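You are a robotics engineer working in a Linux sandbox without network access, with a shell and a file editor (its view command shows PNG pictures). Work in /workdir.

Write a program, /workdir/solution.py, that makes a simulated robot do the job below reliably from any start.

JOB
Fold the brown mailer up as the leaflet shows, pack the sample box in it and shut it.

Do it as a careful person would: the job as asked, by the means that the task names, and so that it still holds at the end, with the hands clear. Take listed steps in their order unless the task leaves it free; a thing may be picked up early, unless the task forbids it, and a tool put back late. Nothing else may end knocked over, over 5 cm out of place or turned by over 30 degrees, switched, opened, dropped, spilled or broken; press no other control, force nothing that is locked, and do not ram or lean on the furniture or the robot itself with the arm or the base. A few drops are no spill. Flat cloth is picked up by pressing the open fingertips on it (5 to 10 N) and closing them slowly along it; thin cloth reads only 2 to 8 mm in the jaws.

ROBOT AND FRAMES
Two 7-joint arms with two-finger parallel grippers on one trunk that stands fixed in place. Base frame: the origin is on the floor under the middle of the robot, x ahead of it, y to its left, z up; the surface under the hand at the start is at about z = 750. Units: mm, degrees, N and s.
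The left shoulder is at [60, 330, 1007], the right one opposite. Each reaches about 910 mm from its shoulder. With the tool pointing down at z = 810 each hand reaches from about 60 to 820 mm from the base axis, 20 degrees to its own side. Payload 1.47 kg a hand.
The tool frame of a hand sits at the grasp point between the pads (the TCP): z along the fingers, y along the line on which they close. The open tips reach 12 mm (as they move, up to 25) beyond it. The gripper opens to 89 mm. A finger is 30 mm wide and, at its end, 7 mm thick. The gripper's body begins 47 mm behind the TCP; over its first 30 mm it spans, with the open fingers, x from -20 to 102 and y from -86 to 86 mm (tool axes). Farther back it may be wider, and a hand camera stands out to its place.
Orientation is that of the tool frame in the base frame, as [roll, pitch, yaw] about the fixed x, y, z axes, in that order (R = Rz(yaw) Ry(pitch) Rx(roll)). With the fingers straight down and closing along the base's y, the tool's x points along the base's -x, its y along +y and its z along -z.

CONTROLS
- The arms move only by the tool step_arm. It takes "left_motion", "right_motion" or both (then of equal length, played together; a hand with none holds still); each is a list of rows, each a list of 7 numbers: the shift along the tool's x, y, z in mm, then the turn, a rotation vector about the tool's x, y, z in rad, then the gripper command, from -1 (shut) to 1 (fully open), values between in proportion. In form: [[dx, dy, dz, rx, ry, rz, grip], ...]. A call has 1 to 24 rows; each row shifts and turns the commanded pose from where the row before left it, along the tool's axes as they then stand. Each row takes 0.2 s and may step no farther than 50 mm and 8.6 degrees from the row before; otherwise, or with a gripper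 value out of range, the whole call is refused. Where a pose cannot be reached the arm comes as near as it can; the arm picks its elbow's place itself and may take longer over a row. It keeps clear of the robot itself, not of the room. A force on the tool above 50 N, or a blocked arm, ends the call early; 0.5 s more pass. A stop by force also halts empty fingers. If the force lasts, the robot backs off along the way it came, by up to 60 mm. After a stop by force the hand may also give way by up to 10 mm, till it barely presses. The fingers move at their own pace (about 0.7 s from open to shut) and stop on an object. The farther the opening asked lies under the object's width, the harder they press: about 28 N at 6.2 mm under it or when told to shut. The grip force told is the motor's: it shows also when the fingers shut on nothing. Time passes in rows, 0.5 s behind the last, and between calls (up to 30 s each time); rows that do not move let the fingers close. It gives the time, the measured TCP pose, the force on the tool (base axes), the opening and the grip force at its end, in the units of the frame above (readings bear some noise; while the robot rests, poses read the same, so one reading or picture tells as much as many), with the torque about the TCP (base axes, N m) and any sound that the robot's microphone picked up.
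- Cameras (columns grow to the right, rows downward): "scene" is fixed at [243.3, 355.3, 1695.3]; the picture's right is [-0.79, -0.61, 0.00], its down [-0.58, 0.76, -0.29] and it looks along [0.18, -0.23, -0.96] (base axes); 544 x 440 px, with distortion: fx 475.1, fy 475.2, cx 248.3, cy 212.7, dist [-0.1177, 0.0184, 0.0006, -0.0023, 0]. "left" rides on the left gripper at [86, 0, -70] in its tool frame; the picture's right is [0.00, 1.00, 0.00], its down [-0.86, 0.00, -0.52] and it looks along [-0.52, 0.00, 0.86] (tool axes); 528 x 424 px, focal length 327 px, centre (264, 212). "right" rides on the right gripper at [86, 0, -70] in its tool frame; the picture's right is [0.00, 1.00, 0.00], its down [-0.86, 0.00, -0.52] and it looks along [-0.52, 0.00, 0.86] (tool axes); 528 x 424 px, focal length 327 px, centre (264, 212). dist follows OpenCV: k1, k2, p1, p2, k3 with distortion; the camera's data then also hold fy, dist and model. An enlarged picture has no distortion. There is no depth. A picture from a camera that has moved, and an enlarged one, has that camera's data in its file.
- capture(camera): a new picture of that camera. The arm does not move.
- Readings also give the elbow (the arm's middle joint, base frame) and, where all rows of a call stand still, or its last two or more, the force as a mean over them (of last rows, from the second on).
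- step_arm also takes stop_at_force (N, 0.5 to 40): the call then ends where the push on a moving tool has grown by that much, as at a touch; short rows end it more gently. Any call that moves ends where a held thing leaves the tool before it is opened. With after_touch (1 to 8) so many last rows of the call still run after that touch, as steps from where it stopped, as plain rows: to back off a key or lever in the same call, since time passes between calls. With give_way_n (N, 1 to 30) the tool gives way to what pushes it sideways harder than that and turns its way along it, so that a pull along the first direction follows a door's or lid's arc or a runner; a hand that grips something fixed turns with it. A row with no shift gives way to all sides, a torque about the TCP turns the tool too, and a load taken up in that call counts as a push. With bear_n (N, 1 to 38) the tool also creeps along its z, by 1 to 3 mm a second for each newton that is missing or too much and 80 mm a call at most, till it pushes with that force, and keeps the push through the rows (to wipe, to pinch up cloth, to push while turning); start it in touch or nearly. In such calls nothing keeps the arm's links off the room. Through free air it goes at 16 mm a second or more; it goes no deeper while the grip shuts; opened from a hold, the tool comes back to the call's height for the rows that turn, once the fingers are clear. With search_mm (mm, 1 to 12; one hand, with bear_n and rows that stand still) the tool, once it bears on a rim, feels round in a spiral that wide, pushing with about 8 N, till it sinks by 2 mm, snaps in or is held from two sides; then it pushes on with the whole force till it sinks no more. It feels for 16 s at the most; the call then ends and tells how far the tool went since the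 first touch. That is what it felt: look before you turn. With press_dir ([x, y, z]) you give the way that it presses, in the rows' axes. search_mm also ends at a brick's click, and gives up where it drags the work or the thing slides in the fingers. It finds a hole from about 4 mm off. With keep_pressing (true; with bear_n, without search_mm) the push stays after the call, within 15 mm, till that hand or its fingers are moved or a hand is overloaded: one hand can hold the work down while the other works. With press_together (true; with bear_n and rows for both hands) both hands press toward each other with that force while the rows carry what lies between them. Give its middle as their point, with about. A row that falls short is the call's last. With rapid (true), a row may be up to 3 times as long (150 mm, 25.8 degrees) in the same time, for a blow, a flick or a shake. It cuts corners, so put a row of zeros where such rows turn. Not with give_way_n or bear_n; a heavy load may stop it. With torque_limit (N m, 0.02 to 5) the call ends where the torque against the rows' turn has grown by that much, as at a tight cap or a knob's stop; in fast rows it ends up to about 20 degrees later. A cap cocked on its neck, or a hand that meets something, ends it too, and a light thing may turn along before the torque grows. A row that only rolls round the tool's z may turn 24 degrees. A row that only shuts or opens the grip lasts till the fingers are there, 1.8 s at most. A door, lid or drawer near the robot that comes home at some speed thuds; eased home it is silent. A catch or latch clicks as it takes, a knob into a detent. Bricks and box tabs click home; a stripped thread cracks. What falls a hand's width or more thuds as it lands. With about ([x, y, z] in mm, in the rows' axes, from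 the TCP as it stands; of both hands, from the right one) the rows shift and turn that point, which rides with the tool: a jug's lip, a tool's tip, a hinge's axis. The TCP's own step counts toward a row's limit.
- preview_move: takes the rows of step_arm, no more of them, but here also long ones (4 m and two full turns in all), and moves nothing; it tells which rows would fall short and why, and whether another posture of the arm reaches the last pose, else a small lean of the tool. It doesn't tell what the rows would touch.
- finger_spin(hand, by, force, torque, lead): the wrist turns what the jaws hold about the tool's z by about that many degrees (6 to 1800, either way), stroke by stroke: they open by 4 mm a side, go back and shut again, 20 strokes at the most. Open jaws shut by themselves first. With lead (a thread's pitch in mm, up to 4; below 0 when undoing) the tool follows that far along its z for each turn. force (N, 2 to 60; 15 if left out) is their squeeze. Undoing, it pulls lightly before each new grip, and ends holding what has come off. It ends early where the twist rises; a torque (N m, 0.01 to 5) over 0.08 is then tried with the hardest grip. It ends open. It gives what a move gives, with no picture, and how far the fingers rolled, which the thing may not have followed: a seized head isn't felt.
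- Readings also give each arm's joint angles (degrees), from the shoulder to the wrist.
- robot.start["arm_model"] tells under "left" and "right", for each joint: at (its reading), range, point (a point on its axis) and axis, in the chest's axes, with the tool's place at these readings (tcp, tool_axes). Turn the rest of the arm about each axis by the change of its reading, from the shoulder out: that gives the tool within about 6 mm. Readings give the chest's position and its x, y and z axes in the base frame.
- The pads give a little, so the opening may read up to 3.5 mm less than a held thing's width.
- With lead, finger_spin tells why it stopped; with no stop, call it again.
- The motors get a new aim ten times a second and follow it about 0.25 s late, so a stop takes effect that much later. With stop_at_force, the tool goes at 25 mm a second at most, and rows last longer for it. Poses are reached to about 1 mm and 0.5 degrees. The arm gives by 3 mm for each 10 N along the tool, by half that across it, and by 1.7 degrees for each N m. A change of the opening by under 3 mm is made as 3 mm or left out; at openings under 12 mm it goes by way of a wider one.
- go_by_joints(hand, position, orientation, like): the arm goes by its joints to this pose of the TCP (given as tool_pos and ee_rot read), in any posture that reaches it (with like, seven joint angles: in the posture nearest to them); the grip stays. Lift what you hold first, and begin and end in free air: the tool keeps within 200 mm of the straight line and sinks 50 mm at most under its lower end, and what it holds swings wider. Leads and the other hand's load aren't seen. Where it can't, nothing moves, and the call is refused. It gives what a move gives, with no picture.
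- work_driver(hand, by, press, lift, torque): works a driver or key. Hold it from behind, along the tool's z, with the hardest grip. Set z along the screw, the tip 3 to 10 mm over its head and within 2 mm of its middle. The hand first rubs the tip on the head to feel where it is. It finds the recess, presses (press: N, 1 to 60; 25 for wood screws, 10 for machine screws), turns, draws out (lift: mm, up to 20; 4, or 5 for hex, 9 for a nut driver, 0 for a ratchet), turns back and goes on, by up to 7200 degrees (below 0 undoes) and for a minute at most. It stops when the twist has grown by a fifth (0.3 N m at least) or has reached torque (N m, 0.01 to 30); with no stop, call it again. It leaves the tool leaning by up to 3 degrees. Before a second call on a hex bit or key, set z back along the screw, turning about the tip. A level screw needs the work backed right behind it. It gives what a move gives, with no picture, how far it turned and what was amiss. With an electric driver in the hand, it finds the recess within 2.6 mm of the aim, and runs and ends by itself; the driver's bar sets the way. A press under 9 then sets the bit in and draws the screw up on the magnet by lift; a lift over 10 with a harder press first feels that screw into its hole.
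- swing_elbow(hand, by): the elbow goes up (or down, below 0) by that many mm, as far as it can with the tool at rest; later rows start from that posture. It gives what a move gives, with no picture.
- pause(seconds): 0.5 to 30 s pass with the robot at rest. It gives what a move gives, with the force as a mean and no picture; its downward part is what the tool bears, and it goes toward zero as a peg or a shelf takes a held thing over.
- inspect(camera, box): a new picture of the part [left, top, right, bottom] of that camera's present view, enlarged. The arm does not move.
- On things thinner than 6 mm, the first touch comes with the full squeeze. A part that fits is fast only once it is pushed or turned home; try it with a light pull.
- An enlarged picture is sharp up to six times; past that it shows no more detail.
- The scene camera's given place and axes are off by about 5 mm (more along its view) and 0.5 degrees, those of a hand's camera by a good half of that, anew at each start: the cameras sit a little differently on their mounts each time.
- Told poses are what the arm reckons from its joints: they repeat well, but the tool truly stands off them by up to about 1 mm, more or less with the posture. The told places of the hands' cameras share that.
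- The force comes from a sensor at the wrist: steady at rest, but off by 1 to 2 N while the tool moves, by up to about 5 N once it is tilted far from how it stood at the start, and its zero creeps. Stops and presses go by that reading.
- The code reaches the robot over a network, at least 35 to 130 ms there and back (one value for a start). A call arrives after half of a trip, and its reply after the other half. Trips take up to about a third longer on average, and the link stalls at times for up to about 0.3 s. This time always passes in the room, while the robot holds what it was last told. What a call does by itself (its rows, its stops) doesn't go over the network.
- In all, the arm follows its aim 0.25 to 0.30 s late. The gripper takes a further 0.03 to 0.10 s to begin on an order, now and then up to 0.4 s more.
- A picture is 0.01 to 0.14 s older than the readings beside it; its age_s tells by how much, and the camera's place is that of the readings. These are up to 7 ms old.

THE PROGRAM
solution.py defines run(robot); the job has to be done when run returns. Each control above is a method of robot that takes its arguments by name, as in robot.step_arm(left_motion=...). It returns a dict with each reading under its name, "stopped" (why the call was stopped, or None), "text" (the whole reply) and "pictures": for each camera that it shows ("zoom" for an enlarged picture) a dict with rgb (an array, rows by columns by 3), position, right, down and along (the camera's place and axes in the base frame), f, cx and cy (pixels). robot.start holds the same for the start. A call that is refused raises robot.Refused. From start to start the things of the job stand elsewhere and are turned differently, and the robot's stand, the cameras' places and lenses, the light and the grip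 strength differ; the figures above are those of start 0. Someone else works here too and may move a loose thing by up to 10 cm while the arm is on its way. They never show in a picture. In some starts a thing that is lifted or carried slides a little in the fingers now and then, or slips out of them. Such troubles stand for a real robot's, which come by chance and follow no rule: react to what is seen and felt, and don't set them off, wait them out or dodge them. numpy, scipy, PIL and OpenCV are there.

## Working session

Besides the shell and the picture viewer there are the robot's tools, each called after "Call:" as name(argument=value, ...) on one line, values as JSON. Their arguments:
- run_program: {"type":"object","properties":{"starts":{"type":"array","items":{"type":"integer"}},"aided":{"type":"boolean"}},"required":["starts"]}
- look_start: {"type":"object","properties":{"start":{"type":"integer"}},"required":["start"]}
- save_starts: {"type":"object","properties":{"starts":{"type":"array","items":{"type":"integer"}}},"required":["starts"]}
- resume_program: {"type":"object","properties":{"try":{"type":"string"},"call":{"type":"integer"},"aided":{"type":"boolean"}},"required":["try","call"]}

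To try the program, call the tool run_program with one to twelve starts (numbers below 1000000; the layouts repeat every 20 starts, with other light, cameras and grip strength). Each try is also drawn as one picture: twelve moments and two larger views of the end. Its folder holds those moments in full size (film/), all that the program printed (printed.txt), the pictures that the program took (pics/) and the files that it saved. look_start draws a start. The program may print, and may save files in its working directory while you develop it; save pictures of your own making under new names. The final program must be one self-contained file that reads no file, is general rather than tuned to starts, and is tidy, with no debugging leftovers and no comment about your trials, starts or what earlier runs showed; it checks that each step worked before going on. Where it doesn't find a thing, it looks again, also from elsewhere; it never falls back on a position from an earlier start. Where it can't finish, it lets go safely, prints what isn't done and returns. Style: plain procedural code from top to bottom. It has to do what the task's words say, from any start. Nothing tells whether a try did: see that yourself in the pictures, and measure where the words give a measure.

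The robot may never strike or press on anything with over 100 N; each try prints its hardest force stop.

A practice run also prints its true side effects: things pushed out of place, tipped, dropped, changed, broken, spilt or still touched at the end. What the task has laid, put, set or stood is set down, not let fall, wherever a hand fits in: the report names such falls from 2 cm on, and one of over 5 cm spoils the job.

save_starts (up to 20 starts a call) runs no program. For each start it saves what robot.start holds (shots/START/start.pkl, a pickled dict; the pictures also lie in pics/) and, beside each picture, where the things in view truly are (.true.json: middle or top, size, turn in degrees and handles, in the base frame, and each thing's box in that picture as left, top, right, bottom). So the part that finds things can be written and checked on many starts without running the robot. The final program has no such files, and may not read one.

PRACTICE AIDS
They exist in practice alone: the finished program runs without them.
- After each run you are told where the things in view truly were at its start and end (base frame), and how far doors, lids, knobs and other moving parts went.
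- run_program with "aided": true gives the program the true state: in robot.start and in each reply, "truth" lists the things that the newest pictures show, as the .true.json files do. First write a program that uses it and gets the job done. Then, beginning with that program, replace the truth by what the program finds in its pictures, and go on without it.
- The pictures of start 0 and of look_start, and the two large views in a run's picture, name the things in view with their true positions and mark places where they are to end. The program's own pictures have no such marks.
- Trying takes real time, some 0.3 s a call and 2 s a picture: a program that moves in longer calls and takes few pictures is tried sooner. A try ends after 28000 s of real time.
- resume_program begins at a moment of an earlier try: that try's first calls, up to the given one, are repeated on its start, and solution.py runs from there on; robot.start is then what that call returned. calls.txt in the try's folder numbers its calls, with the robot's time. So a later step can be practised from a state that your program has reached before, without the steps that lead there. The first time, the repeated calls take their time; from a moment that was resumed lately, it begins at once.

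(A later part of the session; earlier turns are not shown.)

Call:
run_program(starts=[41,44,46,47,50,56,57,59,72], aided=true)

```text
start 41: the program ran to its end; ended at 1473 s after 669 calls; force stops 0; side effects: none; picture: runs/069_start41/film.png
truly, at the start (base frame, mm): brown mailer middle [370.0, 182.0, 751.0], turned -87.0 degrees; sample box middle [372.0, -116.0, 763.0], turned 73.0 degrees; brown mailer inside top [374.0, 182.0, 753.0], turned -87.0 degrees; brown mailer right inner wall middle [380.0, -2.0, 751.0], turned to 0.0 degrees (shut 90.0, open 0.0); brown mailer right wall top middle [378.0, 28.0, 751.0], turned to 0.0 degrees (shut 90.0, open 0.0); brown mailer right back ear middle [458.0, 67.0, 751.0], turned to 0.0 degrees (shut 90.0, open 0.0); brown mailer right outer wall middle [377.0, 57.0, 751.0], turned to -0.0 degrees (shut 90.0, open 0.0); brown mailer right lid wing middle [541.0, 85.0, 751.0], turned to 0.0 degrees (shut 90.0, open 0.0); brown mailer right front ear middle [295.0, 59.0, 751.0], turned to -0.0 degrees (shut 90.0, open 0.0); brown mailer left outer wall middle [364.0, 307.0, 751.0], turned to -0.0 degrees (shut 90.0, open 0.0); brown mailer left wall top middle [362.0, 337.0, 751.0], turned to 0.0 degrees (shut 90.0, open 0.0); brown mailer left back ear middle [446.0, 306.0, 751.0], turned to 0.0 degrees (shut 90.0, open 0.0); brown mailer left inner wall middle [361.0, 366.0, 751.0], turned to 0.0 degrees (shut 90.0, open 0.0); brown mailer left front ear middle [282.0, 298.0, 751.0], turned to -0.0 degrees (shut 90.0, open 0.0); brown mailer back wall middle [453.0, 187.0, 751.0], turned to -0.0 degrees (shut 90.0, open 0.0); brown mailer front wall middle [288.0, 178.0, 751.0],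 turned to 0.0 degrees (shut 90.0, open 0.0)
truly, at the end (base frame, mm): brown mailer right wall top middle [419.0, -93.0, 805.0], turned to 87.2 degrees (shut 90.0, open 0.0); brown mailer left wall top middle [422.0, 97.0, 805.0], turned to 88.1 degrees (shut 90.0, open 0.0); brown mailer right outer wall middle [419.0, -97.0, 778.0], turned to 89.5 degrees (shut 90.0, open 0.0); brown mailer right lid wing middle [419.0, -83.0, 783.0], turned to 96.5 degrees (shut 90.0, open 0.0); brown mailer left outer wall middle [422.0, 100.0, 778.0], turned to 89.5 degrees (shut 90.0, open 0.0); brown mailer left lid wing middle [422.0, 87.0, 783.0], turned to 96.8 degrees (shut 90.0, open 0.0); brown mailer right inner wall middle [419.0, -89.0, 779.0], turned to 92.0 degrees (shut 90.0, open 0.0); brown mailer left inner wall middle [422.0, 93.0, 779.0], turned to 91.1 degrees (shut 90.0, open 0.0); brown mailer lid middle [421.0, 2.0, 802.0], turned to 91.2 degrees (shut 90.0, open 0.0); brown mailer front wall middle [364.0, 3.0, 778.0], turned to 89.3 degrees (shut 90.0, open 0.0); brown mailer tuck flap middle [367.0, 3.0, 777.0], turned to 88.3 degrees (shut 90.0, open 0.0); brown mailer back wall middle [476.0, 1.0, 778.0], turned to 91.2 degrees (shut 90.0, open 0.0)
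truly, parts that move: brown mailer right inner wall turns from 90 (shut) to 0 (open) degrees: 0 at the start, 0 to 107.9 on the way, 92 at the end; brown mailer right wall top turns from 90 (shut) to 0 (open) degrees: 0 at the start, -0.7 to 98.8 on the way, 87.2 at the end; brown mailer right back ear turns from 90 (shut) to 0 (open) degrees: 0 at the start, -58.6 to 159.5 on the way, 89.5 at the end; brown mailer right outer wall turns from 90 (shut) to 0 (open) degrees: -0 at the start, -0 to 90.6 on the way, 89.5 at the end; brown mailer right lid wing turns from 90 (shut) to 0 (open) degrees: 0 at the start, 0 to 161.1 on the way, 96.5 at the end; brown mailer right front ear turns from 90 (shut) to 0 (open) degrees: -0 at the start, -68 to 164.4 on the way, 89.5 at the end; brown mailer left outer wall turns from 90 (shut) to 0 (open) degrees: -0 at the start, -0 to 90.6 on the way, 89.5 at the end; brown mailer left wall top turns from 90 (shut) to 0 (open) degrees: 0 at the start, -0.7 to 98.2 on the way, 88.1 at the end
Trouble: the right hand cannot reach its pose
The mailer is folded, packed and shut.

start 44: the program ran to its end; ended at 1430 s after 626 calls; force stops 1, the hardest at 52 N; side effects: none; picture: runs/069_start44/film.png
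truly, at the start (base frame, mm): brown mailer middle [469.0, 116.0, 751.0], turned -60.0 degrees; sample box middle [531.0, -180.0, 763.0], turned 111.0 degrees; brown mailer inside top [473.0, 118.0, 753.0], turned -60.0 degrees; brown mailer right front ear middle [458.0, -28.0, 751.0], turned to -0.0 degrees (shut 90.0, open 0.0); brown mailer right inner wall middle [561.0, -44.0, 751.0], turned to 0.0 degrees (shut 90.0, open 0.0); brown mailer right wall top middle [546.0, -18.0, 751.0], turned to 0.0 degrees (shut 90.0, open 0.0); brown mailer right outer wall middle [532.0, 8.0, 751.0], turned to -0.0 degrees (shut 90.0, open 0.0); brown mailer front wall middle [398.0, 75.0, 751.0], turned to 0.0 degrees (shut 90.0, open 0.0); brown mailer left outer wall middle [407.0, 225.0, 751.0], turned to -0.0 degrees (shut 90.0, open 0.0); brown mailer left wall top middle [392.0, 250.0, 751.0], turned to 0.0 degrees (shut 90.0, open 0.0); brown mailer left inner wall middle [378.0, 276.0, 751.0], turned to 0.0 degrees (shut 90.0, open 0.0); brown mailer left front ear middle [339.0, 179.0, 751.0], turned to -0.0 degrees (shut 90.0, open 0.0); brown mailer right back ear middle [600.0, 53.0, 751.0], turned to 0.0 degrees (shut 90.0, open 0.0); brown mailer left back ear middle [481.0, 261.0, 751.0], turned to 0.0 degrees (shut 90.0, open 0.0); brown mailer back wall middle [542.0, 157.0, 751.0], turned to -0.0 degrees (shut 90.0, open 0.0); brown mailer left lid wing middle [560.0, 291.0, 751.0], turned to 0.0 degrees (shut 90.0, open 0.0)
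truly, at the end (base frame, mm): brown mailer left wall top middle [435.0, 95.0, 805.0], turned to 82.6 degrees (shut 90.0, open 0.0); brown mailer right wall top middle [444.0, -95.0, 805.0], turned to 86.4 degrees (shut 90.0, open 0.0); brown mailer left outer wall middle [435.0, 99.0, 778.0], turned to 89.5 degrees (shut 90.0, open 0.0); brown mailer left lid wing middle [435.0, 85.0, 783.0], turned to 95.4 degrees (shut 90.0, open 0.0); brown mailer right lid wing middle [444.0, -85.0, 783.0], turned to 96.2 degrees (shut 90.0, open 0.0); brown mailer right outer wall middle [444.0, -98.0, 778.0], turned to 89.5 degrees (shut 90.0, open 0.0); brown mailer left inner wall middle [435.0, 91.0, 779.0], turned to 96.6 degrees (shut 90.0, open 0.0); brown mailer right inner wall middle [444.0, -91.0, 779.0], turned to 92.8 degrees (shut 90.0, open 0.0); brown mailer lid middle [440.0, 0.0, 802.0], turned to 91.3 degrees (shut 90.0, open 0.0); brown mailer front wall middle [383.0, -3.0, 778.0], turned to 89.3 degrees (shut 90.0, open 0.0); brown mailer tuck flap middle [386.0, -2.0, 777.0], turned to 88.2 degrees (shut 90.0, open 0.0); brown mailer back wall middle [495.0, 3.0, 778.0], turned to 91.2 degrees (shut 90.0, open 0.0)
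truly, parts that move: brown mailer right front ear turns from 90 (shut) to 0 (open) degrees: -0 at the start, -66.2 to 160.8 on the way, 89.5 at the end; brown mailer right inner wall turns from 90 (shut) to 0 (open) degrees: 0 at the start, 0 to 109 on the way, 92.8 at the end; brown mailer right wall top turns from 90 (shut) to 0 (open) degrees: 0 at the start, -0.7 to 98.3 on the way, 86.4 at the end; brown mailer right outer wall turns from 90 (shut) to 0 (open) degrees: -0 at the start, -0 to 90.6 on the way, 89.5 at the end; brown mailer front wall turns from 90 (shut) to 0 (open) degrees: 0 at the start, 0 to 156.9 on the way, 89.3 at the end; brown mailer left outer wall turns from 90 (shut) to 0 (open) degrees: -0 at the start, -0 to 90.5 on the way, 89.5 at the end; brown mailer left wall top turns from 90 (shut) to 0 (open) degrees: 0 at the start, -0.7 to 98.6 on the way, 82.6 at the end; brown mailer left inner wall turns from 90 (shut) to 0 (open) degrees: 0 at the start, 0 to 99.6 on the way, 96.6 at the end
Trouble: the right hand ran into something
The mailer is folded, packed and shut.

start 46: the program ran to its end; ended at 1470 s after 663 calls; force stops 0; side effects: none; picture: runs/069_start46/film.png
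truly, at the start (base frame, mm): brown mailer middle [360.0, 218.0, 751.0], turned -51.0 degrees; sample box middle [530.0, -97.0, 763.0], turned -57.0 degrees; brown mailer inside top [363.0, 221.0, 753.0], turned -51.0 degrees; brown mailer left back ear middle [350.0, 363.0, 751.0], turned to 0.0 degrees (shut 90.0, open 0.0); brown mailer right inner wall middle [475.0, 74.0, 751.0], turned to 0.0 degrees (shut 90.0, open 0.0); brown mailer left lid wing middle [424.0, 404.0, 751.0], turned to 0.0 degrees (shut 90.0, open 0.0); brown mailer right wall top middle [457.0, 97.0, 751.0], turned to 0.0 degrees (shut 90.0, open 0.0); brown mailer right front ear middle [371.0, 74.0, 751.0], turned to -0.0 degrees (shut 90.0, open 0.0); brown mailer back wall middle [425.0, 270.0, 751.0], turned to -0.0 degrees (shut 90.0, open 0.0); brown mailer right outer wall middle [438.0, 120.0, 751.0], turned to -0.0 degrees (shut 90.0, open 0.0); brown mailer left outer wall middle [282.0, 316.0, 751.0], turned to -0.0 degrees (shut 90.0, open 0.0); brown mailer lid middle [489.0, 321.0, 751.0], turned to -0.0 degrees (shut 90.0, open 0.0); brown mailer left wall top middle [264.0, 339.0, 751.0], turned to 0.0 degrees (shut 90.0, open 0.0); brown mailer left inner wall middle [246.0, 362.0, 751.0], turned to 0.0 degrees (shut 90.0, open 0.0); brown mailer tuck flap middle [550.0, 369.0, 751.0], turned to -0.0 degrees (shut 90.0, open 0.0); brown mailer right back ear middle [499.0, 175.0, 751.0], turned to 0.0 degrees (shut 90.0, open 0.0)
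truly, at the end (base frame, mm): brown mailer right wall top middle [374.0, -98.0, 805.0], turned to 88.7 degrees (shut 90.0, open 0.0); brown mailer left wall top middle [362.0, 92.0, 805.0], turned to 89.0 degrees (shut 90.0, open 0.0); brown mailer right lid wing middle [373.0, -87.0, 783.0], turned to 97.7 degrees (shut 90.0, open 0.0); brown mailer right outer wall middle [374.0, -101.0, 778.0], turned to 89.5 degrees (shut 90.0, open 0.0); brown mailer left outer wall middle [362.0, 95.0, 778.0], turned to 89.5 degrees (shut 90.0, open 0.0); brown mailer left lid wing middle [363.0, 82.0, 783.0], turned to 95.8 degrees (shut 90.0, open 0.0); brown mailer right inner wall middle [373.0, -94.0, 779.0], turned to 90.5 degrees (shut 90.0, open 0.0); brown mailer left inner wall middle [363.0, 88.0, 779.0], turned to 90.2 degrees (shut 90.0, open 0.0); brown mailer lid middle [368.0, -3.0, 802.0], turned to 91.2 degrees (shut 90.0, open 0.0); brown mailer front wall middle [311.0, -6.0, 778.0], turned to 89.3 degrees (shut 90.0, open 0.0); brown mailer tuck flap middle [314.0, -6.0, 777.0], turned to 88.3 degrees (shut 90.0, open 0.0); brown mailer back wall middle [424.0, 0.0, 778.0], turned to 91.2 degrees (shut 90.0, open 0.0)
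truly, parts that move: brown mailer left back ear turns from 90 (shut) to 0 (open) degrees: 0 at the start, -61.1 to 159.6 on the way, 89.5 at the end; brown mailer right inner wall turns from 90 (shut) to 0 (open) degrees: 0 at the start, 0 to 107.7 on the way, 90.5 at the end; brown mailer left lid wing turns from 90 (shut) to 0 (open) degrees: 0 at the start, 0 to 160.9 on the way, 95.8 at the end; brown mailer right wall top turns from 90 (shut) to 0 (open) degrees: 0 at the start, -0.7 to 98.9 on the way, 88.7 at the end; brown mailer right front ear turns from 90 (shut) to 0 (open) degrees: -0 at the start, -55.5 to 161.6 on the way, 89.5 at the end; brown mailer back wall turns from 90 (shut) to 0 (open) degrees: -0 at the start, -0 to 156.8 on the way, 91.2 at the end; brown mailer right outer wall turns from 90 (shut) to 0 (open) degrees: -0 at the start, -0 to 90.6 on the way, 89.5 at the end; brown mailer left outer wall turns from 90 (shut) to 0 (open) degrees: -0 at the start, -0 to 90.7 on the way, 89.5 at the end
The mailer is folded, packed and shut.

start 47: the program ran to its end; ended at 1413 s after 626 calls; force stops 0; side effects: none; picture: runs/069_start47/film.png
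truly, at the start (base frame, mm): brown mailer middle [503.0, 19.0, 751.0], turned -44.0 degrees; sample box middle [392.0, -195.0, 763.0], turned -42.0 degrees; brown mailer inside top [506.0, 22.0, 753.0], turned -44.0 degrees; brown mailer left outer wall middle [414.0, 107.0, 751.0], turned to -0.0 degrees (shut 90.0, open 0.0); brown mailer left back ear middle [475.0, 161.0, 751.0], turned to 0.0 degrees (shut 90.0, open 0.0); brown mailer left wall top middle [393.0, 128.0, 751.0], turned to 0.0 degrees (shut 90.0, open 0.0); brown mailer left inner wall middle [372.0, 148.0, 751.0], turned to 0.0 degrees (shut 90.0, open 0.0); brown mailer right front ear middle [532.0, -123.0, 751.0], turned to -0.0 degrees (shut 90.0, open 0.0); brown mailer left front ear middle [361.0, 45.0, 751.0], turned to -0.0 degrees (shut 90.0, open 0.0); brown mailer back wall middle [562.0, 79.0, 751.0], turned to -0.0 degrees (shut 90.0, open 0.0); brown mailer left lid wing middle [544.0, 212.0, 751.0], turned to 0.0 degrees (shut 90.0, open 0.0); brown mailer front wall middle [445.0, -40.0, 751.0], turned to 0.0 degrees (shut 90.0, open 0.0); brown mailer lid middle [619.0, 137.0, 751.0], turned to -0.0 degrees (shut 90.0, open 0.0); brown mailer right outer wall middle [593.0, -68.0, 751.0], turned to -0.0 degrees (shut 90.0, open 0.0); brown mailer right wall top middle [614.0, -89.0, 751.0], turned to 0.0 degrees (shut 90.0, open 0.0); brown mailer right inner wall middle [635.0, -110.0, 751.0], turned to 0.0 degrees (shut 90.0, open 0.0)
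truly, at the end (base frame, mm): brown mailer left wall top middle [444.0, 95.0, 805.0], turned to 87.4 degrees (shut 90.0, open 0.0); brown mailer right wall top middle [439.0, -96.0, 805.0], turned to 88.8 degrees (shut 90.0, open 0.0); brown mailer left outer wall middle [444.0, 98.0, 778.0], turned to 89.5 degrees (shut 90.0, open 0.0); brown mailer left lid wing middle [444.0, 84.0, 783.0], turned to 97.9 degrees (shut 90.0, open 0.0); brown mailer right outer wall middle [439.0, -99.0, 778.0], turned to 89.5 degrees (shut 90.0, open 0.0); brown mailer right lid wing middle [439.0, -85.0, 783.0], turned to 96.7 degrees (shut 90.0, open 0.0); brown mailer left inner wall middle [444.0, 91.0, 779.0], turned to 91.8 degrees (shut 90.0, open 0.0); brown mailer right inner wall middle [439.0, -92.0, 779.0], turned to 90.4 degrees (shut 90.0, open 0.0); brown mailer lid middle [442.0, 0.0, 802.0], turned to 91.2 degrees (shut 90.0, open 0.0); brown mailer front wall middle [385.0, 1.0, 778.0], turned to 89.3 degrees (shut 90.0, open 0.0); brown mailer tuck flap middle [388.0, 1.0, 777.0], turned to 88.3 degrees (shut 90.0, open 0.0); brown mailer back wall middle [498.0, -2.0, 778.0], turned to 91.2 degrees (shut 90.0, open 0.0)
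truly, parts that move: brown mailer left outer wall turns from 90 (shut) to 0 (open) degrees: -0 at the start, -0 to 90.5 on the way, 89.5 at the end; brown mailer left back ear turns from 90 (shut) to 0 (open) degrees: 0 at the start, -56.2 to 162.9 on the way, 89.5 at the end; brown mailer left wall top turns from 90 (shut) to 0 (open) degrees: 0 at the start, -0.7 to 98.5 on the way, 87.4 at the end; brown mailer left inner wall turns from 90 (shut) to 0 (open) degrees: 0 at the start, 0 to 109.4 on the way, 91.8 at the end; brown mailer right front ear turns from 90 (shut) to 0 (open) degrees: -0 at the start, -66.5 to 162.9 on the way, 89.5 at the end; brown mailer left front ear turns from 90 (shut) to 0 (open) degrees: -0 at the start, -66.5 to 161.4 on the way, 89.5 at the end; brown mailer back wall turns from 90 (shut) to 0 (open) degrees: -0 at the start, -0 to 155.3 on the way, 91.2 at the end; brown mailer left lid wing turns from 90 (shut) to 0 (open) degrees: 0 at the start, 0 to 163.8 on the way, 97.9 at the end
The mailer is folded, packed and shut.

start 50: the program ran to its end; ended at 1454 s after 646 calls; force stops 0; side effects: none; picture: runs/069_start50/film.png
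truly, at the start (base frame, mm): brown mailer middle [356.0, 41.0, 751.0], turned -87.0 degrees; sample box middle [395.0, -272.0, 763.0], turned -69.0 degrees; brown mailer inside top [360.0, 41.0, 753.0], turned -87.0 degrees; brown mailer left back ear middle [431.0, 165.0, 751.0], turned to 0.0 degrees (shut 90.0, open 0.0); brown mailer left lid wing middle [515.0, 156.0, 751.0], turned to 0.0 degrees (shut 90.0, open 0.0); brown mailer back wall middle [439.0, 45.0, 751.0], turned to -0.0 degrees (shut 90.0, open 0.0); brown mailer lid middle [520.0, 50.0, 751.0], turned to -0.0 degrees (shut 90.0, open 0.0); brown mailer left outer wall middle [349.0, 166.0, 751.0], turned to -0.0 degrees (shut 90.0, open 0.0); brown mailer left wall top middle [347.0, 196.0, 751.0], turned to 0.0 degrees (shut 90.0, open 0.0); brown mailer left inner wall middle [346.0, 225.0, 751.0], turned to 0.0 degrees (shut 90.0, open 0.0); brown mailer tuck flap middle [597.0, 54.0, 751.0], turned to -0.0 degrees (shut 90.0, open 0.0); brown mailer left front ear middle [267.0, 156.0, 751.0], turned to -0.0 degrees (shut 90.0, open 0.0); brown mailer front wall middle [273.0, 36.0, 751.0], turned to 0.0 degrees (shut 90.0, open 0.0); brown mailer right lid wing middle [527.0, -56.0, 751.0], turned to 0.0 degrees (shut 90.0, open 0.0); brown mailer right back ear middle [444.0, -74.0, 751.0], turned to 0.0 degrees (shut 90.0, open 0.0); brown mailer right outer wall middle [362.0, -84.0, 751.0], turned to -0.0 degrees (shut 90.0, open 0.0)
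truly, at the end (base frame, mm): brown mailer left wall top middle [428.0, 96.0, 805.0], turned to 86.8 degrees (shut 90.0, open 0.0); brown mailer right wall top middle [423.0, -94.0, 805.0], turned to 88.8 degrees (shut 90.0, open 0.0); brown mailer left lid wing middle [428.0, 85.0, 783.0], turned to 97.2 degrees (shut 90.0, open 0.0); brown mailer left outer wall middle [429.0, 99.0, 778.0], turned to 89.5 degrees (shut 90.0, open 0.0); brown mailer right outer wall middle [422.0, -98.0, 778.0], turned to 89.5 degrees (shut 90.0, open 0.0); brown mailer right lid wing middle [423.0, -84.0, 783.0], turned to 96.8 degrees (shut 90.0, open 0.0); brown mailer left inner wall middle [428.0, 92.0, 779.0], turned to 92.5 degrees (shut 90.0, open 0.0); brown mailer right inner wall middle [423.0, -90.0, 779.0], turned to 90.5 degrees (shut 90.0, open 0.0); brown mailer lid middle [426.0, 1.0, 802.0], turned to 91.3 degrees (shut 90.0, open 0.0); brown mailer front wall middle [369.0, 3.0, 778.0], turned to 89.3 degrees (shut 90.0, open 0.0); brown mailer tuck flap middle [372.0, 3.0, 777.0], turned to 88.2 degrees (shut 90.0, open 0.0); brown mailer back wall middle [481.0, -1.0, 778.0], turned to 91.1 degrees (shut 90.0, open 0.0)
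truly, parts that move: brown mailer left back ear turns from 90 (shut) to 0 (open) degrees: 0 at the start, -58.9 to 160.9 on the way, 89.5 at the end; brown mailer left lid wing turns from 90 (shut) to 0 (open) degrees: 0 at the start, 0 to 163.1 on the way, 97.2 at the end; brown mailer back wall turns from 90 (shut) to 0 (open) degrees: -0 at the start, -0 to 156.1 on the way, 91.1 at the end; brown mailer lid turns from 90 (shut) to 0 (open) degrees: -0 at the start, -62.7 to 91.3 on the way, 91.3 at the end; brown mailer left outer wall turns from 90 (shut) to 0 (open) degrees: -0 at the start, -0 to 90.5 on the way, 89.5 at the end; brown mailer left wall top turns from 90 (shut) to 0 (open) degrees: 0 at the start, -0.7 to 98.4 on the way, 86.8 at the end; brown mailer left inner wall turns from 90 (shut) to 0 (open) degrees: 0 at the start, 0 to 109.8 on the way, 92.5 at the end; brown mailer tuck flap turns from 90 (shut) to 0 (open) degrees: -0 at the start, -0 to 112.8 on the way, 88.2 at the end
Trouble: the right hand cannot reach its pose
The mailer is folded, packed and shut.

start 56: the program ran to its end; ended at 1554 s after 675 calls; force stops 0; side effects: none; picture: runs/069_start56/film.png
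truly, at the start (base frame, mm): brown mailer middle [513.0, 147.0, 751.0], turned 154.0 degrees; sample box middle [508.0, -210.0, 763.0], turned 102.0 degrees; brown mailer inside top [511.0, 144.0, 753.0], turned 154.0 degrees; brown mailer left lid wing middle [535.0, -49.0, 751.0], turned to 0.0 degrees (shut 90.0, open 0.0); brown mailer tuck flap middle [405.0, -70.0, 751.0], turned to -0.0 degrees (shut 90.0, open 0.0); brown mailer lid middle [440.0, 0.0, 751.0], turned to -0.0 degrees (shut 90.0, open 0.0); brown mailer right outer wall middle [401.0, 203.0, 751.0], turned to -0.0 degrees (shut 90.0, open 0.0); brown mailer right wall top middle [374.0, 216.0, 751.0], turned to 0.0 degrees (shut 90.0, open 0.0); brown mailer left back ear middle [584.0, 21.0, 751.0], turned to 0.0 degrees (shut 90.0, open 0.0); brown mailer right inner wall middle [348.0, 229.0, 751.0], turned to 0.0 degrees (shut 90.0, open 0.0); brown mailer right front ear middle [442.0, 273.0, 751.0], turned to -0.0 degrees (shut 90.0, open 0.0); brown mailer back wall middle [476.0, 73.0, 751.0], turned to -0.0 degrees (shut 90.0, open 0.0); brown mailer right back ear middle [369.0, 127.0, 751.0], turned to 0.0 degrees (shut 90.0, open 0.0); brown mailer right lid wing middle [344.0, 46.0, 751.0], turned to 0.0 degrees (shut 90.0, open 0.0); brown mailer front wall middle [550.0, 221.0, 751.0], turned to 0.0 degrees (shut 90.0, open 0.0); brown mailer left outer wall middle [625.0, 92.0, 751.0], turned to -0.0 degrees (shut 90.0, open 0.0)
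truly, at the end (base frame, mm): brown mailer left wall top middle [430.0, 96.0, 805.0], turned to 88.6 degrees (shut 90.0, open 0.0); brown mailer right wall top middle [440.0, -94.0, 805.0], turned to 87.6 degrees (shut 90.0, open 0.0); brown mailer left outer wall middle [430.0, 100.0, 778.0], turned to 89.5 degrees (shut 90.0, open 0.0); brown mailer left lid wing middle [431.0, 87.0, 783.0], turned to 94.1 degrees (shut 90.0, open 0.0); brown mailer right lid wing middle [439.0, -83.0, 783.0], turned to 96.9 degrees (shut 90.0, open 0.0); brown mailer right outer wall middle [440.0, -97.0, 778.0], turned to 89.5 degrees (shut 90.0, open 0.0); brown mailer right inner wall middle [439.0, -90.0, 779.0], turned to 91.6 degrees (shut 90.0, open 0.0); brown mailer left inner wall middle [431.0, 92.0, 779.0], turned to 90.6 degrees (shut 90.0, open 0.0); brown mailer lid middle [436.0, 1.0, 802.0], turned to 91.3 degrees (shut 90.0, open 0.0); brown mailer front wall middle [378.0, -2.0, 778.0], turned to 89.3 degrees (shut 90.0, open 0.0); brown mailer tuck flap middle [381.0, -1.0, 777.0], turned to 88.2 degrees (shut 90.0, open 0.0); brown mailer back wall middle [491.0, 4.0, 778.0], turned to 91.1 degrees (shut 90.0, open 0.0)
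truly, parts that move: brown mailer left lid wing turns from 90 (shut) to 0 (open) degrees: 0 at the start, 0 to 157.6 on the way, 94.1 at the end; brown mailer tuck flap turns from 90 (shut) to 0 (open) degrees: -0 at the start, -0.7 to 111.1 on the way, 88.2 at the end; brown mailer lid turns from 90 (shut) to 0 (open) degrees: -0 at the start, -63.8 to 91.3 on the way, 91.3 at the end; brown mailer right outer wall turns from 90 (shut) to 0 (open) degrees: -0 at the start, -0 to 90.7 on the way, 89.5 at the end; brown mailer right wall top turns from 90 (shut) to 0 (open) degrees: 0 at the start, -0.8 to 98.6 on the way, 87.6 at the end; brown mailer left back ear turns from 90 (shut) to 0 (open) degrees: 0 at the start, -61 to 157.4 on the way, 89.5 at the end; brown mailer right inner wall turns from 90 (shut) to 0 (open) degrees: 0 at the start, 0 to 109.9 on the way, 91.6 at the end; brown mailer right front ear turns from 90 (shut) to 0 (open) degrees: -0 at the start, -56.6 to 162.8 on the way, 89.5 at the end
The mailer is folded, packed and shut.

start 57: the program ran to its end; ended at 1519 s after 697 calls; force stops 0; side effects: none; picture: runs/069_start57/film.png
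truly, at the start (base frame, mm): brown mailer middle [570.0, 117.0, 751.0], turned -44.0 degrees; sample box middle [572.0, -208.0, 763.0], turned -152.0 degrees; brown mailer inside top [572.0, 120.0, 753.0], turned -44.0 degrees; brown mailer left inner wall middle [438.0, 246.0, 751.0], turned to 0.0 degrees (shut 90.0, open 0.0); brown mailer left wall top middle [459.0, 225.0, 751.0], turned to 0.0 degrees (shut 90.0, open 0.0); brown mailer left front ear middle [427.0, 142.0, 751.0], turned to -0.0 degrees (shut 90.0, open 0.0); brown mailer left outer wall middle [480.0, 204.0, 751.0], turned to -0.0 degrees (shut 90.0, open 0.0); brown mailer left back ear middle [541.0, 259.0, 751.0], turned to 0.0 degrees (shut 90.0, open 0.0); brown mailer front wall middle [512.0, 58.0, 751.0], turned to 0.0 degrees (shut 90.0, open 0.0); brown mailer right front ear middle [598.0, -25.0, 751.0], turned to -0.0 degrees (shut 90.0, open 0.0); brown mailer back wall middle [628.0, 177.0, 751.0], turned to -0.0 degrees (shut 90.0, open 0.0); brown mailer left lid wing middle [609.0, 310.0, 751.0], turned to 0.0 degrees (shut 90.0, open 0.0); brown mailer lid middle [684.0, 235.0, 751.0], turned to -0.0 degrees (shut 90.0, open 0.0); brown mailer right outer wall middle [659.0, 30.0, 751.0], turned to -0.0 degrees (shut 90.0, open 0.0); brown mailer right wall top middle [681.0, 9.0, 751.0], turned to 0.0 degrees (shut 90.0, open 0.0); brown mailer right inner wall middle [702.0, -11.0, 751.0], turned to 0.0 degrees (shut 90.0, open 0.0)
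truly, at the end (base frame, mm): brown mailer left wall top middle [489.0, 97.0, 805.0], turned to 86.3 degrees (shut 90.0, open 0.0); brown mailer right wall top middle [483.0, -93.0, 805.0], turned to 87.8 degrees (shut 90.0, open 0.0); brown mailer left outer wall middle [489.0, 101.0, 778.0], turned to 89.5 degrees (shut 90.0, open 0.0); brown mailer left lid wing middle [488.0, 86.0, 783.0], turned to 98.4 degrees (shut 90.0, open 0.0); brown mailer left inner wall middle [489.0, 93.0, 779.0], turned to 92.9 degrees (shut 90.0, open 0.0); brown mailer right outer wall middle [483.0, -96.0, 778.0], turned to 89.5 degrees (shut 90.0, open 0.0); brown mailer right lid wing middle [484.0, -83.0, 783.0], turned to 95.9 degrees (shut 90.0, open 0.0); brown mailer right inner wall middle [483.0, -89.0, 779.0], turned to 91.4 degrees (shut 90.0, open 0.0); brown mailer lid middle [487.0, 2.0, 802.0], turned to 91.3 degrees (shut 90.0, open 0.0); brown mailer front wall middle [429.0, 4.0, 778.0], turned to 89.3 degrees (shut 90.0, open 0.0); brown mailer tuck flap middle [432.0, 4.0, 777.0], turned to 88.2 degrees (shut 90.0, open 0.0); brown mailer back wall middle [542.0, 0.0, 778.0], turned to 91.1 degrees (shut 90.0, open 0.0)
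truly, parts that move: brown mailer left inner wall turns from 90 (shut) to 0 (open) degrees: 0 at the start, 0 to 108.4 on the way, 92.9 at the end; brown mailer left wall top turns from 90 (shut) to 0 (open) degrees: 0 at the start, -0.7 to 98.4 on the way, 86.3 at the end; brown mailer left front ear turns from 90 (shut) to 0 (open) degrees: -0 at the start, -62.3 to 160 on the way, 89.5 at the end; brown mailer left outer wall turns from 90 (shut) to 0 (open) degrees: -0 at the start, -0 to 90.5 on the way, 89.5 at the end; brown mailer left back ear turns from 90 (shut) to 0 (open) degrees: 0 at the start, -59.4 to 163.1 on the way, 89.5 at the end; brown mailer front wall turns from 90 (shut) to 0 (open) degrees: 0 at the start, 0 to 156 on the way, 89.3 at the end; brown mailer right front ear turns from 90 (shut) to 0 (open) degrees: -0 at the start, -62.3 to 162.2 on the way, 89.5 at the end; brown mailer back wall turns from 90 (shut) to 0 (open) degrees: -0 at the start, -0.1 to 156.2 on the way, 91.1 at the end
Trouble: the sample box is not in the fingers
The mailer is folded, packed and shut.

start 59: the program ran to its end; ended at 1554 s after 705 calls; force stops 0; side effects: none; picture: runs/069_start59/film.png
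truly, at the start (base frame, mm): brown mailer middle [460.0, 231.0, 751.0], turned -9.0 degrees; sample box middle [445.0, -5.0, 763.0], turned -178.0 degrees; brown mailer inside top [461.0, 235.0, 753.0], turned -9.0 degrees; brown mailer right front ear middle [566.0, 132.0, 751.0], turned to -0.0 degrees (shut 90.0, open 0.0); brown mailer front wall middle [447.0, 150.0, 751.0], turned to 0.0 degrees (shut 90.0, open 0.0); brown mailer right outer wall middle [584.0, 212.0, 751.0], turned to -0.0 degrees (shut 90.0, open 0.0); brown mailer right wall top middle [613.0, 208.0, 751.0], turned to 0.0 degrees (shut 90.0, open 0.0); brown mailer right inner wall middle [642.0, 203.0, 751.0], turned to 0.0 degrees (shut 90.0, open 0.0); brown mailer left front ear middle [329.0, 169.0, 751.0], turned to -0.0 degrees (shut 90.0, open 0.0); brown mailer left lid wing middle [380.0, 411.0, 751.0], turned to 0.0 degrees (shut 90.0, open 0.0); brown mailer tuck flap middle [497.0, 471.0, 751.0], turned to -0.0 degrees (shut 90.0, open 0.0); brown mailer lid middle [485.0, 394.0, 751.0], turned to -0.0 degrees (shut 90.0, open 0.0); brown mailer left back ear middle [354.0, 330.0, 751.0], turned to 0.0 degrees (shut 90.0, open 0.0); brown mailer back wall middle [473.0, 314.0, 751.0], turned to -0.0 degrees (shut 90.0, open 0.0); brown mailer left outer wall middle [337.0, 250.0, 751.0], turned to -0.0 degrees (shut 90.0, open 0.0); brown mailer right lid wing middle [590.0, 379.0, 751.0], turned to 0.0 degrees (shut 90.0, open 0.0)
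truly, at the end (base frame, mm): brown mailer left wall top middle [422.0, 95.0, 805.0], turned to 89.4 degrees (shut 90.0, open 0.0); brown mailer right wall top middle [425.0, -96.0, 805.0], turned to 87.8 degrees (shut 90.0, open 0.0); brown mailer left outer wall middle [422.0, 98.0, 778.0], turned to 89.5 degrees (shut 90.0, open 0.0); brown mailer left lid wing middle [423.0, 84.0, 783.0], turned to 96.4 degrees (shut 90.0, open 0.0); brown mailer right outer wall middle [425.0, -99.0, 778.0], turned to 89.5 degrees (shut 90.0, open 0.0); brown mailer right lid wing middle [425.0, -86.0, 783.0], turned to 95.9 degrees (shut 90.0, open 0.0); brown mailer left inner wall middle [422.0, 91.0, 779.0], turned to 89.8 degrees (shut 90.0, open 0.0); brown mailer right inner wall middle [425.0, -92.0, 779.0], turned to 91.4 degrees (shut 90.0, open 0.0); brown mailer lid middle [424.0, -1.0, 802.0], turned to 91.3 degrees (shut 90.0, open 0.0); brown mailer front wall middle [367.0, -1.0, 778.0], turned to 89.3 degrees (shut 90.0, open 0.0); brown mailer tuck flap middle [370.0, -1.0, 777.0], turned to 88.2 degrees (shut 90.0, open 0.0); brown mailer back wall middle [480.0, 0.0, 778.0], turned to 91.1 degrees (shut 90.0, open 0.0)
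truly, parts that move: brown mailer right front ear turns from 90 (shut) to 0 (open) degrees: -0 at the start, -51.9 to 163 on the way, 89.5 at the end; brown mailer front wall turns from 90 (shut) to 0 (open) degrees: 0 at the start, -0.1 to 153.3 on the way, 89.3 at the end; brown mailer right outer wall turns from 90 (shut) to 0 (open) degrees: -0 at the start, -0 to 90.6 on the way, 89.5 at the end; brown mailer right wall top turns from 90 (shut) to 0 (open) degrees: 0 at the start, -0.7 to 98.8 on the way, 87.8 at the end; brown mailer right inner wall turns from 90 (shut) to 0 (open) degrees: 0 at the start, 0 to 105.3 on the way, 91.4 at the end; brown mailer left front ear turns from 90 (shut) to 0 (open) degrees: -0 at the start, -51.9 to 162.8 on the way, 89.5 at the end; brown mailer left lid wing turns from 90 (shut) to 0 (open) degrees: 0 at the start, 0 to 161.4 on the way, 96.4 at the end; brown mailer tuck flap turns from 90 (shut) to 0 (open) degrees: -0 at the start, -0 to 113.7 on the way, 88.2 at the end
Trouble: the right hand cannot reach its pose
Trouble: the sample box is not in the fingers
The mailer is folded, packed and shut.

start 72: the program ran to its end; ended at 513 s after 267 calls; force stops 0; side effects: none; picture: runs/069_start72/film.png
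truly, at the start (base frame, mm): brown mailer middle [429.0, 165.0, 751.0], turned -119.0 degrees; sample box middle [399.0, -215.0, 763.0], turned 121.0 degrees; brown mailer inside top [432.0, 163.0, 753.0], turned -119.0 degrees; brown mailer left outer wall middle [489.0, 275.0, 751.0], turned to -0.0 degrees (shut 90.0, open 0.0); brown mailer left wall top middle [504.0, 301.0, 751.0], turned to 0.0 degrees (shut 90.0, open 0.0); brown mailer left front ear middle [415.0, 310.0, 751.0], turned to -0.0 degrees (shut 90.0, open 0.0); brown mailer left inner wall middle [518.0, 326.0, 751.0], turned to 0.0 degrees (shut 90.0, open 0.0); brown mailer left back ear middle [558.0, 230.0, 751.0], turned to 0.0 degrees (shut 90.0, open 0.0); brown mailer front wall middle [356.0, 206.0, 751.0], turned to 0.0 degrees (shut 90.0, open 0.0); brown mailer back wall middle [501.0, 125.0, 751.0], turned to -0.0 degrees (shut 90.0, open 0.0); brown mailer right inner wall middle [339.0, 4.0, 751.0], turned to 0.0 degrees (shut 90.0, open 0.0); brown mailer right wall top middle [354.0, 30.0, 751.0], turned to 0.0 degrees (shut 90.0, open 0.0); brown mailer right back ear middle [442.0, 21.0, 751.0], turned to 0.0 degrees (shut 90.0, open 0.0); brown mailer left lid wing middle [625.0, 178.0, 751.0], turned to 0.0 degrees (shut 90.0, open 0.0); brown mailer right outer wall middle [368.0, 56.0, 751.0], turned to -0.0 degrees (shut 90.0, open 0.0); brown mailer right lid wing middle [522.0, -8.0, 751.0], turned to 0.0 degrees (shut 90.0, open 0.0)
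truly, at the end (base frame, mm): brown mailer middle [399.0, -2.0, 764.0], turned -89.0 degrees; sample box middle [400.0, -409.0, 763.0], turned 90.0 degrees; brown mailer inside top [404.0, -2.0, 765.0], turned -89.0 degrees; brown mailer right front ear middle [330.0, -123.0, 795.0], turned to 0.0 degrees (shut 90.0, open 0.0); brown mailer left front ear middle [325.0, 116.0, 795.0], turned to 0.0 degrees (shut 90.0, open 0.0); brown mailer left inner wall middle [396.0, 182.0, 765.0], turned to 0.0 degrees (shut 90.0, open 0.0); brown mailer right inner wall middle [403.0, -186.0, 765.0], turned to 0.3 degrees (shut 90.0, open 0.0); brown mailer left wall top middle [396.0, 153.0, 765.0], turned to 0.1 degrees (shut 90.0, open 0.0); brown mailer right wall top middle [403.0, -156.0, 765.0], turned to 0.3 degrees (shut 90.0, open 0.0); brown mailer left outer wall middle [397.0, 123.0, 764.0], turned to 0.6 degrees (shut 90.0, open 0.0); brown mailer right outer wall middle [402.0, -127.0, 764.0], turned to 0.6 degrees (shut 90.0, open 0.0); brown mailer front wall middle [327.0, -3.0, 796.0], turned to 35.7 degrees (shut 90.0, open 0.0); brown mailer left back ear middle [477.0, 120.0, 753.0], turned to 0.3 degrees (shut 90.0, open 0.0); brown mailer right back ear middle [482.0, -120.0, 752.0], turned to 0.1 degrees (shut 90.0, open 0.0); brown mailer left lid wing middle [562.0, 108.0, 753.0], turned to 0.4 degrees (shut 90.0, open 0.0); brown mailer back wall middle [481.0, 0.0, 752.0], turned to 14.3 degrees (shut 90.0, open 0.0)
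truly, parts that move: brown mailer left outer wall turns from 90 (shut) to 0 (open) degrees: -0 at the start, -0 to 1.8 on the way, 0.6 at the end; brown mailer left wall top turns from 90 (shut) to 0 (open) degrees: 0 at the start, 0 to 0.6 on the way, 0.1 at the end; brown mailer left front ear turns from 90 (shut) to 0 (open) degrees: -0 at the start, -0 to -0 on the way, 0 at the end; brown mailer left inner wall turns from 90 (shut) to 0 (open) degrees: 0 at the start, 0 to 0.5 on the way, 0 at the end; brown mailer left back ear turns from 90 (shut) to 0 (open) degrees: 0 at the start, 0 to 0.3 on the way, 0.3 at the end; brown mailer front wall turns from 90 (shut) to 0 (open) degrees: 0 at the start, 0 to 65.8 on the way, 35.7 at the end; brown mailer back wall turns from 90 (shut) to 0 (open) degrees: -0 at the start, -0 to 85.4 on the way, 14.3 at the end; brown mailer right inner wall turns from 90 (shut) to 0 (open) degrees: 0 at the start, 0 to 0.5 on the way, 0.3 at the end
Trouble: could not tip the blank onto its base
Not done: fold the walls up, fold the ears in, lock the sides, fold the wings and the tuck flap, pack the sample box, shut the mailer
```

```bash
cd /workdir; dev/sum
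```

```text
== runs/069_start41 strokes 2; repeats: 
  ! ['right hand out of reach, approached as far as the arm can: row 2 (row 2: the arm would meet the other arm; short by 11.0 mm 
357s recover the right hand cannot reach its pose
1458s Lid=86/91 T=86 
== runs/069_start44 strokes 1; repeats: 
  ! stopped in row 17 (right hand): the force on the tool passed its limit at 52 N
880s recover the right hand ran into something
1414s Lid=86/91 T=87 
== runs/069_start46 strokes 2; repeats: 
1455s Lid=86/91 T=88 
== runs/069_start47 strokes 1; repeats: 
1397s Lid=86/91 T=88 
== runs/069_start50 strokes 1; repeats: 
  ! ['right hand out of reach, approached as far as the arm can: row 2 (row 2: the arm would meet the other arm; short by 10.0 mm 
278s recover the right hand cannot reach its pose
1438s Lid=86/91 T=87 
== runs/069_start56 strokes 2; repeats: 
1538s Lid=86/91 T=88 
== runs/069_start57 strokes 2; repeats: 
32s recover the sample box is not in the fingers
1504s Lid=86/91 T=86 
== runs/069_start59 strokes 2; repeats:  2 put the sample box in;
  ! ['right hand out of reach, approached as far as the arm can: row 2 (row 2: the arm would meet the other arm; short by 6.0 mm a
380s recover the right hand cannot reach its pose
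1377s recover the sample box is not in the fingers
1538s Lid=86/91 T=89 
== runs/069_start72 strokes 3; repeats:  4 tip the blank onto its base;
512s recover could not tip the blank onto its base
512s 
```

```bash
cd /workdir; grep -v "as much as" runs/069_start72/log.txt | sed -n '/ plan /p;/STEP crease the back/,$p' | cut -c1-150; echo; awk '$1+0>835 && $1+0<900 || /~ heard/' runs/069_start44/log.txt | cut -c1-200; echo; awk '$1+0>1335 && $1+0<1450' runs/069_start59/log.txt | cut -c1-170; grep -B2 -A2 "other arm" runs/069_start41/log.txt | cut -c1-120
```

```text
50s plan 244.0 391.0 436.0 [422.7 163.  -28.9] d5,5,0,-0||
123s plan 244.0 379.0 424.0 [391.7  -3.    0.2] d4,3,1,-0||
173s plan 244.0 391.0 436.0 [379.7  -3.4   0.3] d4,3,-0,-0||
224s plan 244.0 395.0 440.0 [392.   -2.8   0.5] d4,3,-0,-0||
262s STEP crease the back wall d1,0,-0,-1||L-1.6,0.7,-0.1
299s push -0.2 d2,0,1,-1||L-2.0,2.0,22.4 R-7.9,0.6,2.0
302s under d2,-1,3,0 tilt2|B=2|L-1.4,1.7,22.1 R-5.8,0.1,0.3
317s up d55,-2,57,0 tilt85|F=4 B=85 lO=2|L-0.8,1.5,22.0 R-1.3,-0.2,0.8
332s creased d19,-1,40,0 tilt44|F=1 B=44|L-0.4,0.7,0.2
348s look06 338 d16.5,0.5,39.8,-0.3 B=-0/44
348s STEP crease the front wall d16,0,40,-0 tilt44|F=1 B=44|L-1.1,0.9,-0.1
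376s bent d21,0,43,-0 tilt48|F=65 B=48|L3.5,-0.3,3.4 R-5.5,-0.5,4.0
389s creased d17,0,41,-0 tilt44|F=36 B=44|L-1.1,0.1,0.0
402s look07 432 d15.5,0.3,40.8,-0.5 F=32/36 B=-0/44
402s STEP tip the blank onto its base d16,0,41,-1 tilt44|F=36 B=44|L-1.1,0.9,-0.4
418s tipped d-2,-0,4,-1 tilt4|F=36 B=7 Lid=-3|L-0.2,0.9,0.5
431s look08 349 d2.2,-0.2,15.8,-0.6 F=35/36 B=-0/17
431s STEP tip the blank onto its base d2,-0,16,-1 tilt16|F=36 B=17|L-1.4,1.1,-0.5
446s tipped d0,-0,4,-1 tilt4|F=36 B=6 Lid=-3|L0.1,1.0,0.7
458s look09 349 d2.0,0.1,14.8,-0.6 F=35/36 B=-0/16
458s STEP tip the blank onto its base d2,0,15,-1 tilt14|F=36 B=16|L-1.2,1.2,-0.1
473s tipped d0,0,4,-1 tilt3|F=36 B=6 Lid=-3|L-0.3,0.9,0.8
486s look10 344 d2.1,0.0,13.8,-0.6 F=35/36 B=-0/15
486s STEP tip the blank onto its base d2,0,14,-1 tilt13|F=36 B=15|L-1.5,1.2,-0.1
501s tipped d0,0,4,-1 tilt3|F=36 B=6 Lid=-3|L-0.3,1.0,0.5
512s look11 342 d1.0,0.1,12.8,-0.5 F=36/36 B=-0/14
512s recover could not tip the blank onto its base d1,0,13,-1 tilt13|F=36 B=14|L-1.4,0.8,-0.1

851s raised d-0,0,-0,-0|F=92 B=88 lO=50 lW=43 lI=18 lFE=97 lBE=94 rFE=96 rBE=96|L-0.1,-0.8,-1.5 R0.6,-0.8,23.7
868s rolled 29.7 d-0,0,-0,-0|F=91 B=88 lO=90 lW=99 lI=57 lFE=95 lBE=93 rFE=96 rBE=96|L0.2,-0.2,2.4 R0.6,-0.7,23.6
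880s recover the right hand ran into something d-0,0,-0,-0|F=91 B=87 lO=90 lW=80 lI=99 lFE=90 lBE=90 rFE=96 rBE=96|L1.0,0.5,-0.3 R0.9,-2.4,4.1
   ~ heard: click, click
898s look12 459 d-0.2,-0.3,-0.4,-0.3 F=90 B=88 lO=90/90 lW=90/82 lI=90/97 lFE=96/90 lBE=94/90 rFE=96/96 rBE=93/96
898s STEP lock the right side d-0,-0,-0,-0|lO=90 lW=82 lI=97 lFE=90 lBE=90 rFE=96 rBE=96|L-0.4,-0.7,-2.0 R0.8,-0.1,-0.2
   ~ heard: click, click

1347s look17 472 d0.6,-1.1,-0.5,0.4 F=90 B=89 Lid=-37/-37 T=63/63 lO=90/90 lW=90/89 lI=90/90 lFE=96/90 lBE=93/90 lG=99/96 rO=89/90 rW=90/88 rI=90/91 rFE=96/90 rBE=94 rG=9
1347s STEP put the sample box in d1,-1,-0,0|Lid=-37 T=63 lO=90 lW=89 lI=90 lFE=90 lBE=90 lG=96 rO=90 rW=88 rI=91 rFE=90 rG=96|R-0.8,0.3,-0.4
1353s samples [(232.0, array([ 400., -408.]), 90.0)] d1,-1,-0,0|Lid=-37 T=63 lO=90 lW=89 lI=90 lFE=90 lBE=90 lG=96 rO=90 rW=88 rI=91 rFE=90 rG=96|R-0.8,0.1,-0.4
1359s samples [(228.0, array([ 400., -410.]), 90.0)] d1,-1,-0,0|T=63 lW=89 lFE=90 lG=96 rO=90 rW=88 rI=91 rFE=90 rG=96|R-0.6,0.2,-0.6
1377s carried 44.1 d1,-1,-0,0|F=90 B=90 Lid=-37 lO=90 lW=89 lI=90 lFE=90 lG=96 rO=90 rW=88 rI=91 rFE=90 rG=96|R-0.8,0.0,-0.4
1377s recover the sample box is not in the fingers d1,-1,-0,0|F=90 B=90 Lid=-37 lO=90 lW=89 lI=90 lFE=90 lG=96 rO=90 rW=88 rI=91 rFE=90 rG=96|R-0.8,0.0,-0.4
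1388s look18 446 d0.7,-1.4,-0.5,0.5 F=90 B=89 Lid=-37/-37 T=63/63 lO=90/90 lW=90/89 lI=90/90 lFE=96/90 lBE=93/90 lG=99/96 rO=89/90 rW=90/88 rI=90/91 rFE=96/90 rBE=94 rG=9
1388s samples [] d1,-1,-0,1|Lid=-37 T=63 lO=90 lW=89 lI=90 lFE=90 lBE=90 lG=96 rO=90 rW=88 rI=91 rFE=90 rG=96|R-0.9,0.1,-0.3
1388s STEP put the sample box in d1,-1,-0,1|Lid=-37 T=63 lO=90 lW=89 lI=90 lFE=90 lBE=90 lG=96 rO=90 rW=88 rI=91 rFE=90 rG=96|R-0.9,0.1,-0.3
1394s samples [(228.0, array([ 392., -174.]), 90.0)] d1,-1,-0,1|Lid=-37 T=63 lO=90 lW=89 lI=90 lFE=90 lBE=90 lG=96 rO=90 rW=88 rI=91 rFE=90 rG=96|R-0.9,0.1,-0.3
1400s samples [(220.0, array([ 390., -178.]), 90.0)] d1,-1,-0,1|F=90 B=90 Lid=-37 T=63 lW=89 lI=90 lFE=90 lG=96 rO=90 rW=88 rI=91 rFE=90 rG=96|R-0.7,0.3,-0.5
1416s carried 51.3 d1,-1,-0,1|F=90 B=90 Lid=-37 lO=90 lW=89 lI=90 lFE=90 lBE=90 lG=96 rO=90 rW=88 rI=91 rFE=90|R-0.9,0.1,-0.7
1424s set down [420.8   0.3 760.8] d1,-1,-0,1|F=90 B=90 Lid=-37 lO=90 lW=89 lI=90 lFE=90 lBE=90 lG=96 rO=90 rW=88 rI=91 rFE=90|R-0.9,0.2,0.1
1436s look19 470 d0.6,-1.1,-0.5,0.4 F=90 B=89 Lid=-37/-37 T=63/63 lO=90/90 lW=90/89 lI=90/90 lFE=96/90 lBE=93/90 lG=99/96 rO=89/90 rW=90/88 rI=90/91 rFE=96/90 rBE=94 rG=9
1436s samples [(220.0, array([422.,   2.]), 90.0), (220.0, array([426.,  10.]), 90.0)] d1,-1,-0,0|Lid=-37 T=63 lO=90 lW=89 lI=90 lFE=90 lBE=90 lG=96 rO=90 rW=88 rI=91 rFE
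1436s STEP shut the lid d1,-1,-0,0|Lid=-37 T=63 lO=90 lW=89 lI=90 lFE=90 lBE=90 lG=96 rO=90 rW=88 rI=91 rFE=90 rG=96|L-0.8,-0.2,-0.5 R-0.9,0.3,-0.3
318s STEP crease the front wall d14,-1,41,1 tilt45|F=1 B=44|L-0.7,1.5,1.0 R1.0,0.1,1.1
346s bent d20,-1,44,-0 tilt49|F=64 B=49|L3.8,0.9,3.5 R-5.5,-0.6,4.1
  ! ['right hand out of reach, approached as far as the arm can: row 2 (row 2: the arm would meet the other arm; short b
357s recover the right hand cannot reach its pose d17,-1,41,-0 tilt45|F=36 B=45|L-0.5,1.5,0.0
377s look09 419 d14.8,-0.9,40.7,0.3 F=39/36 B=-0/45
```

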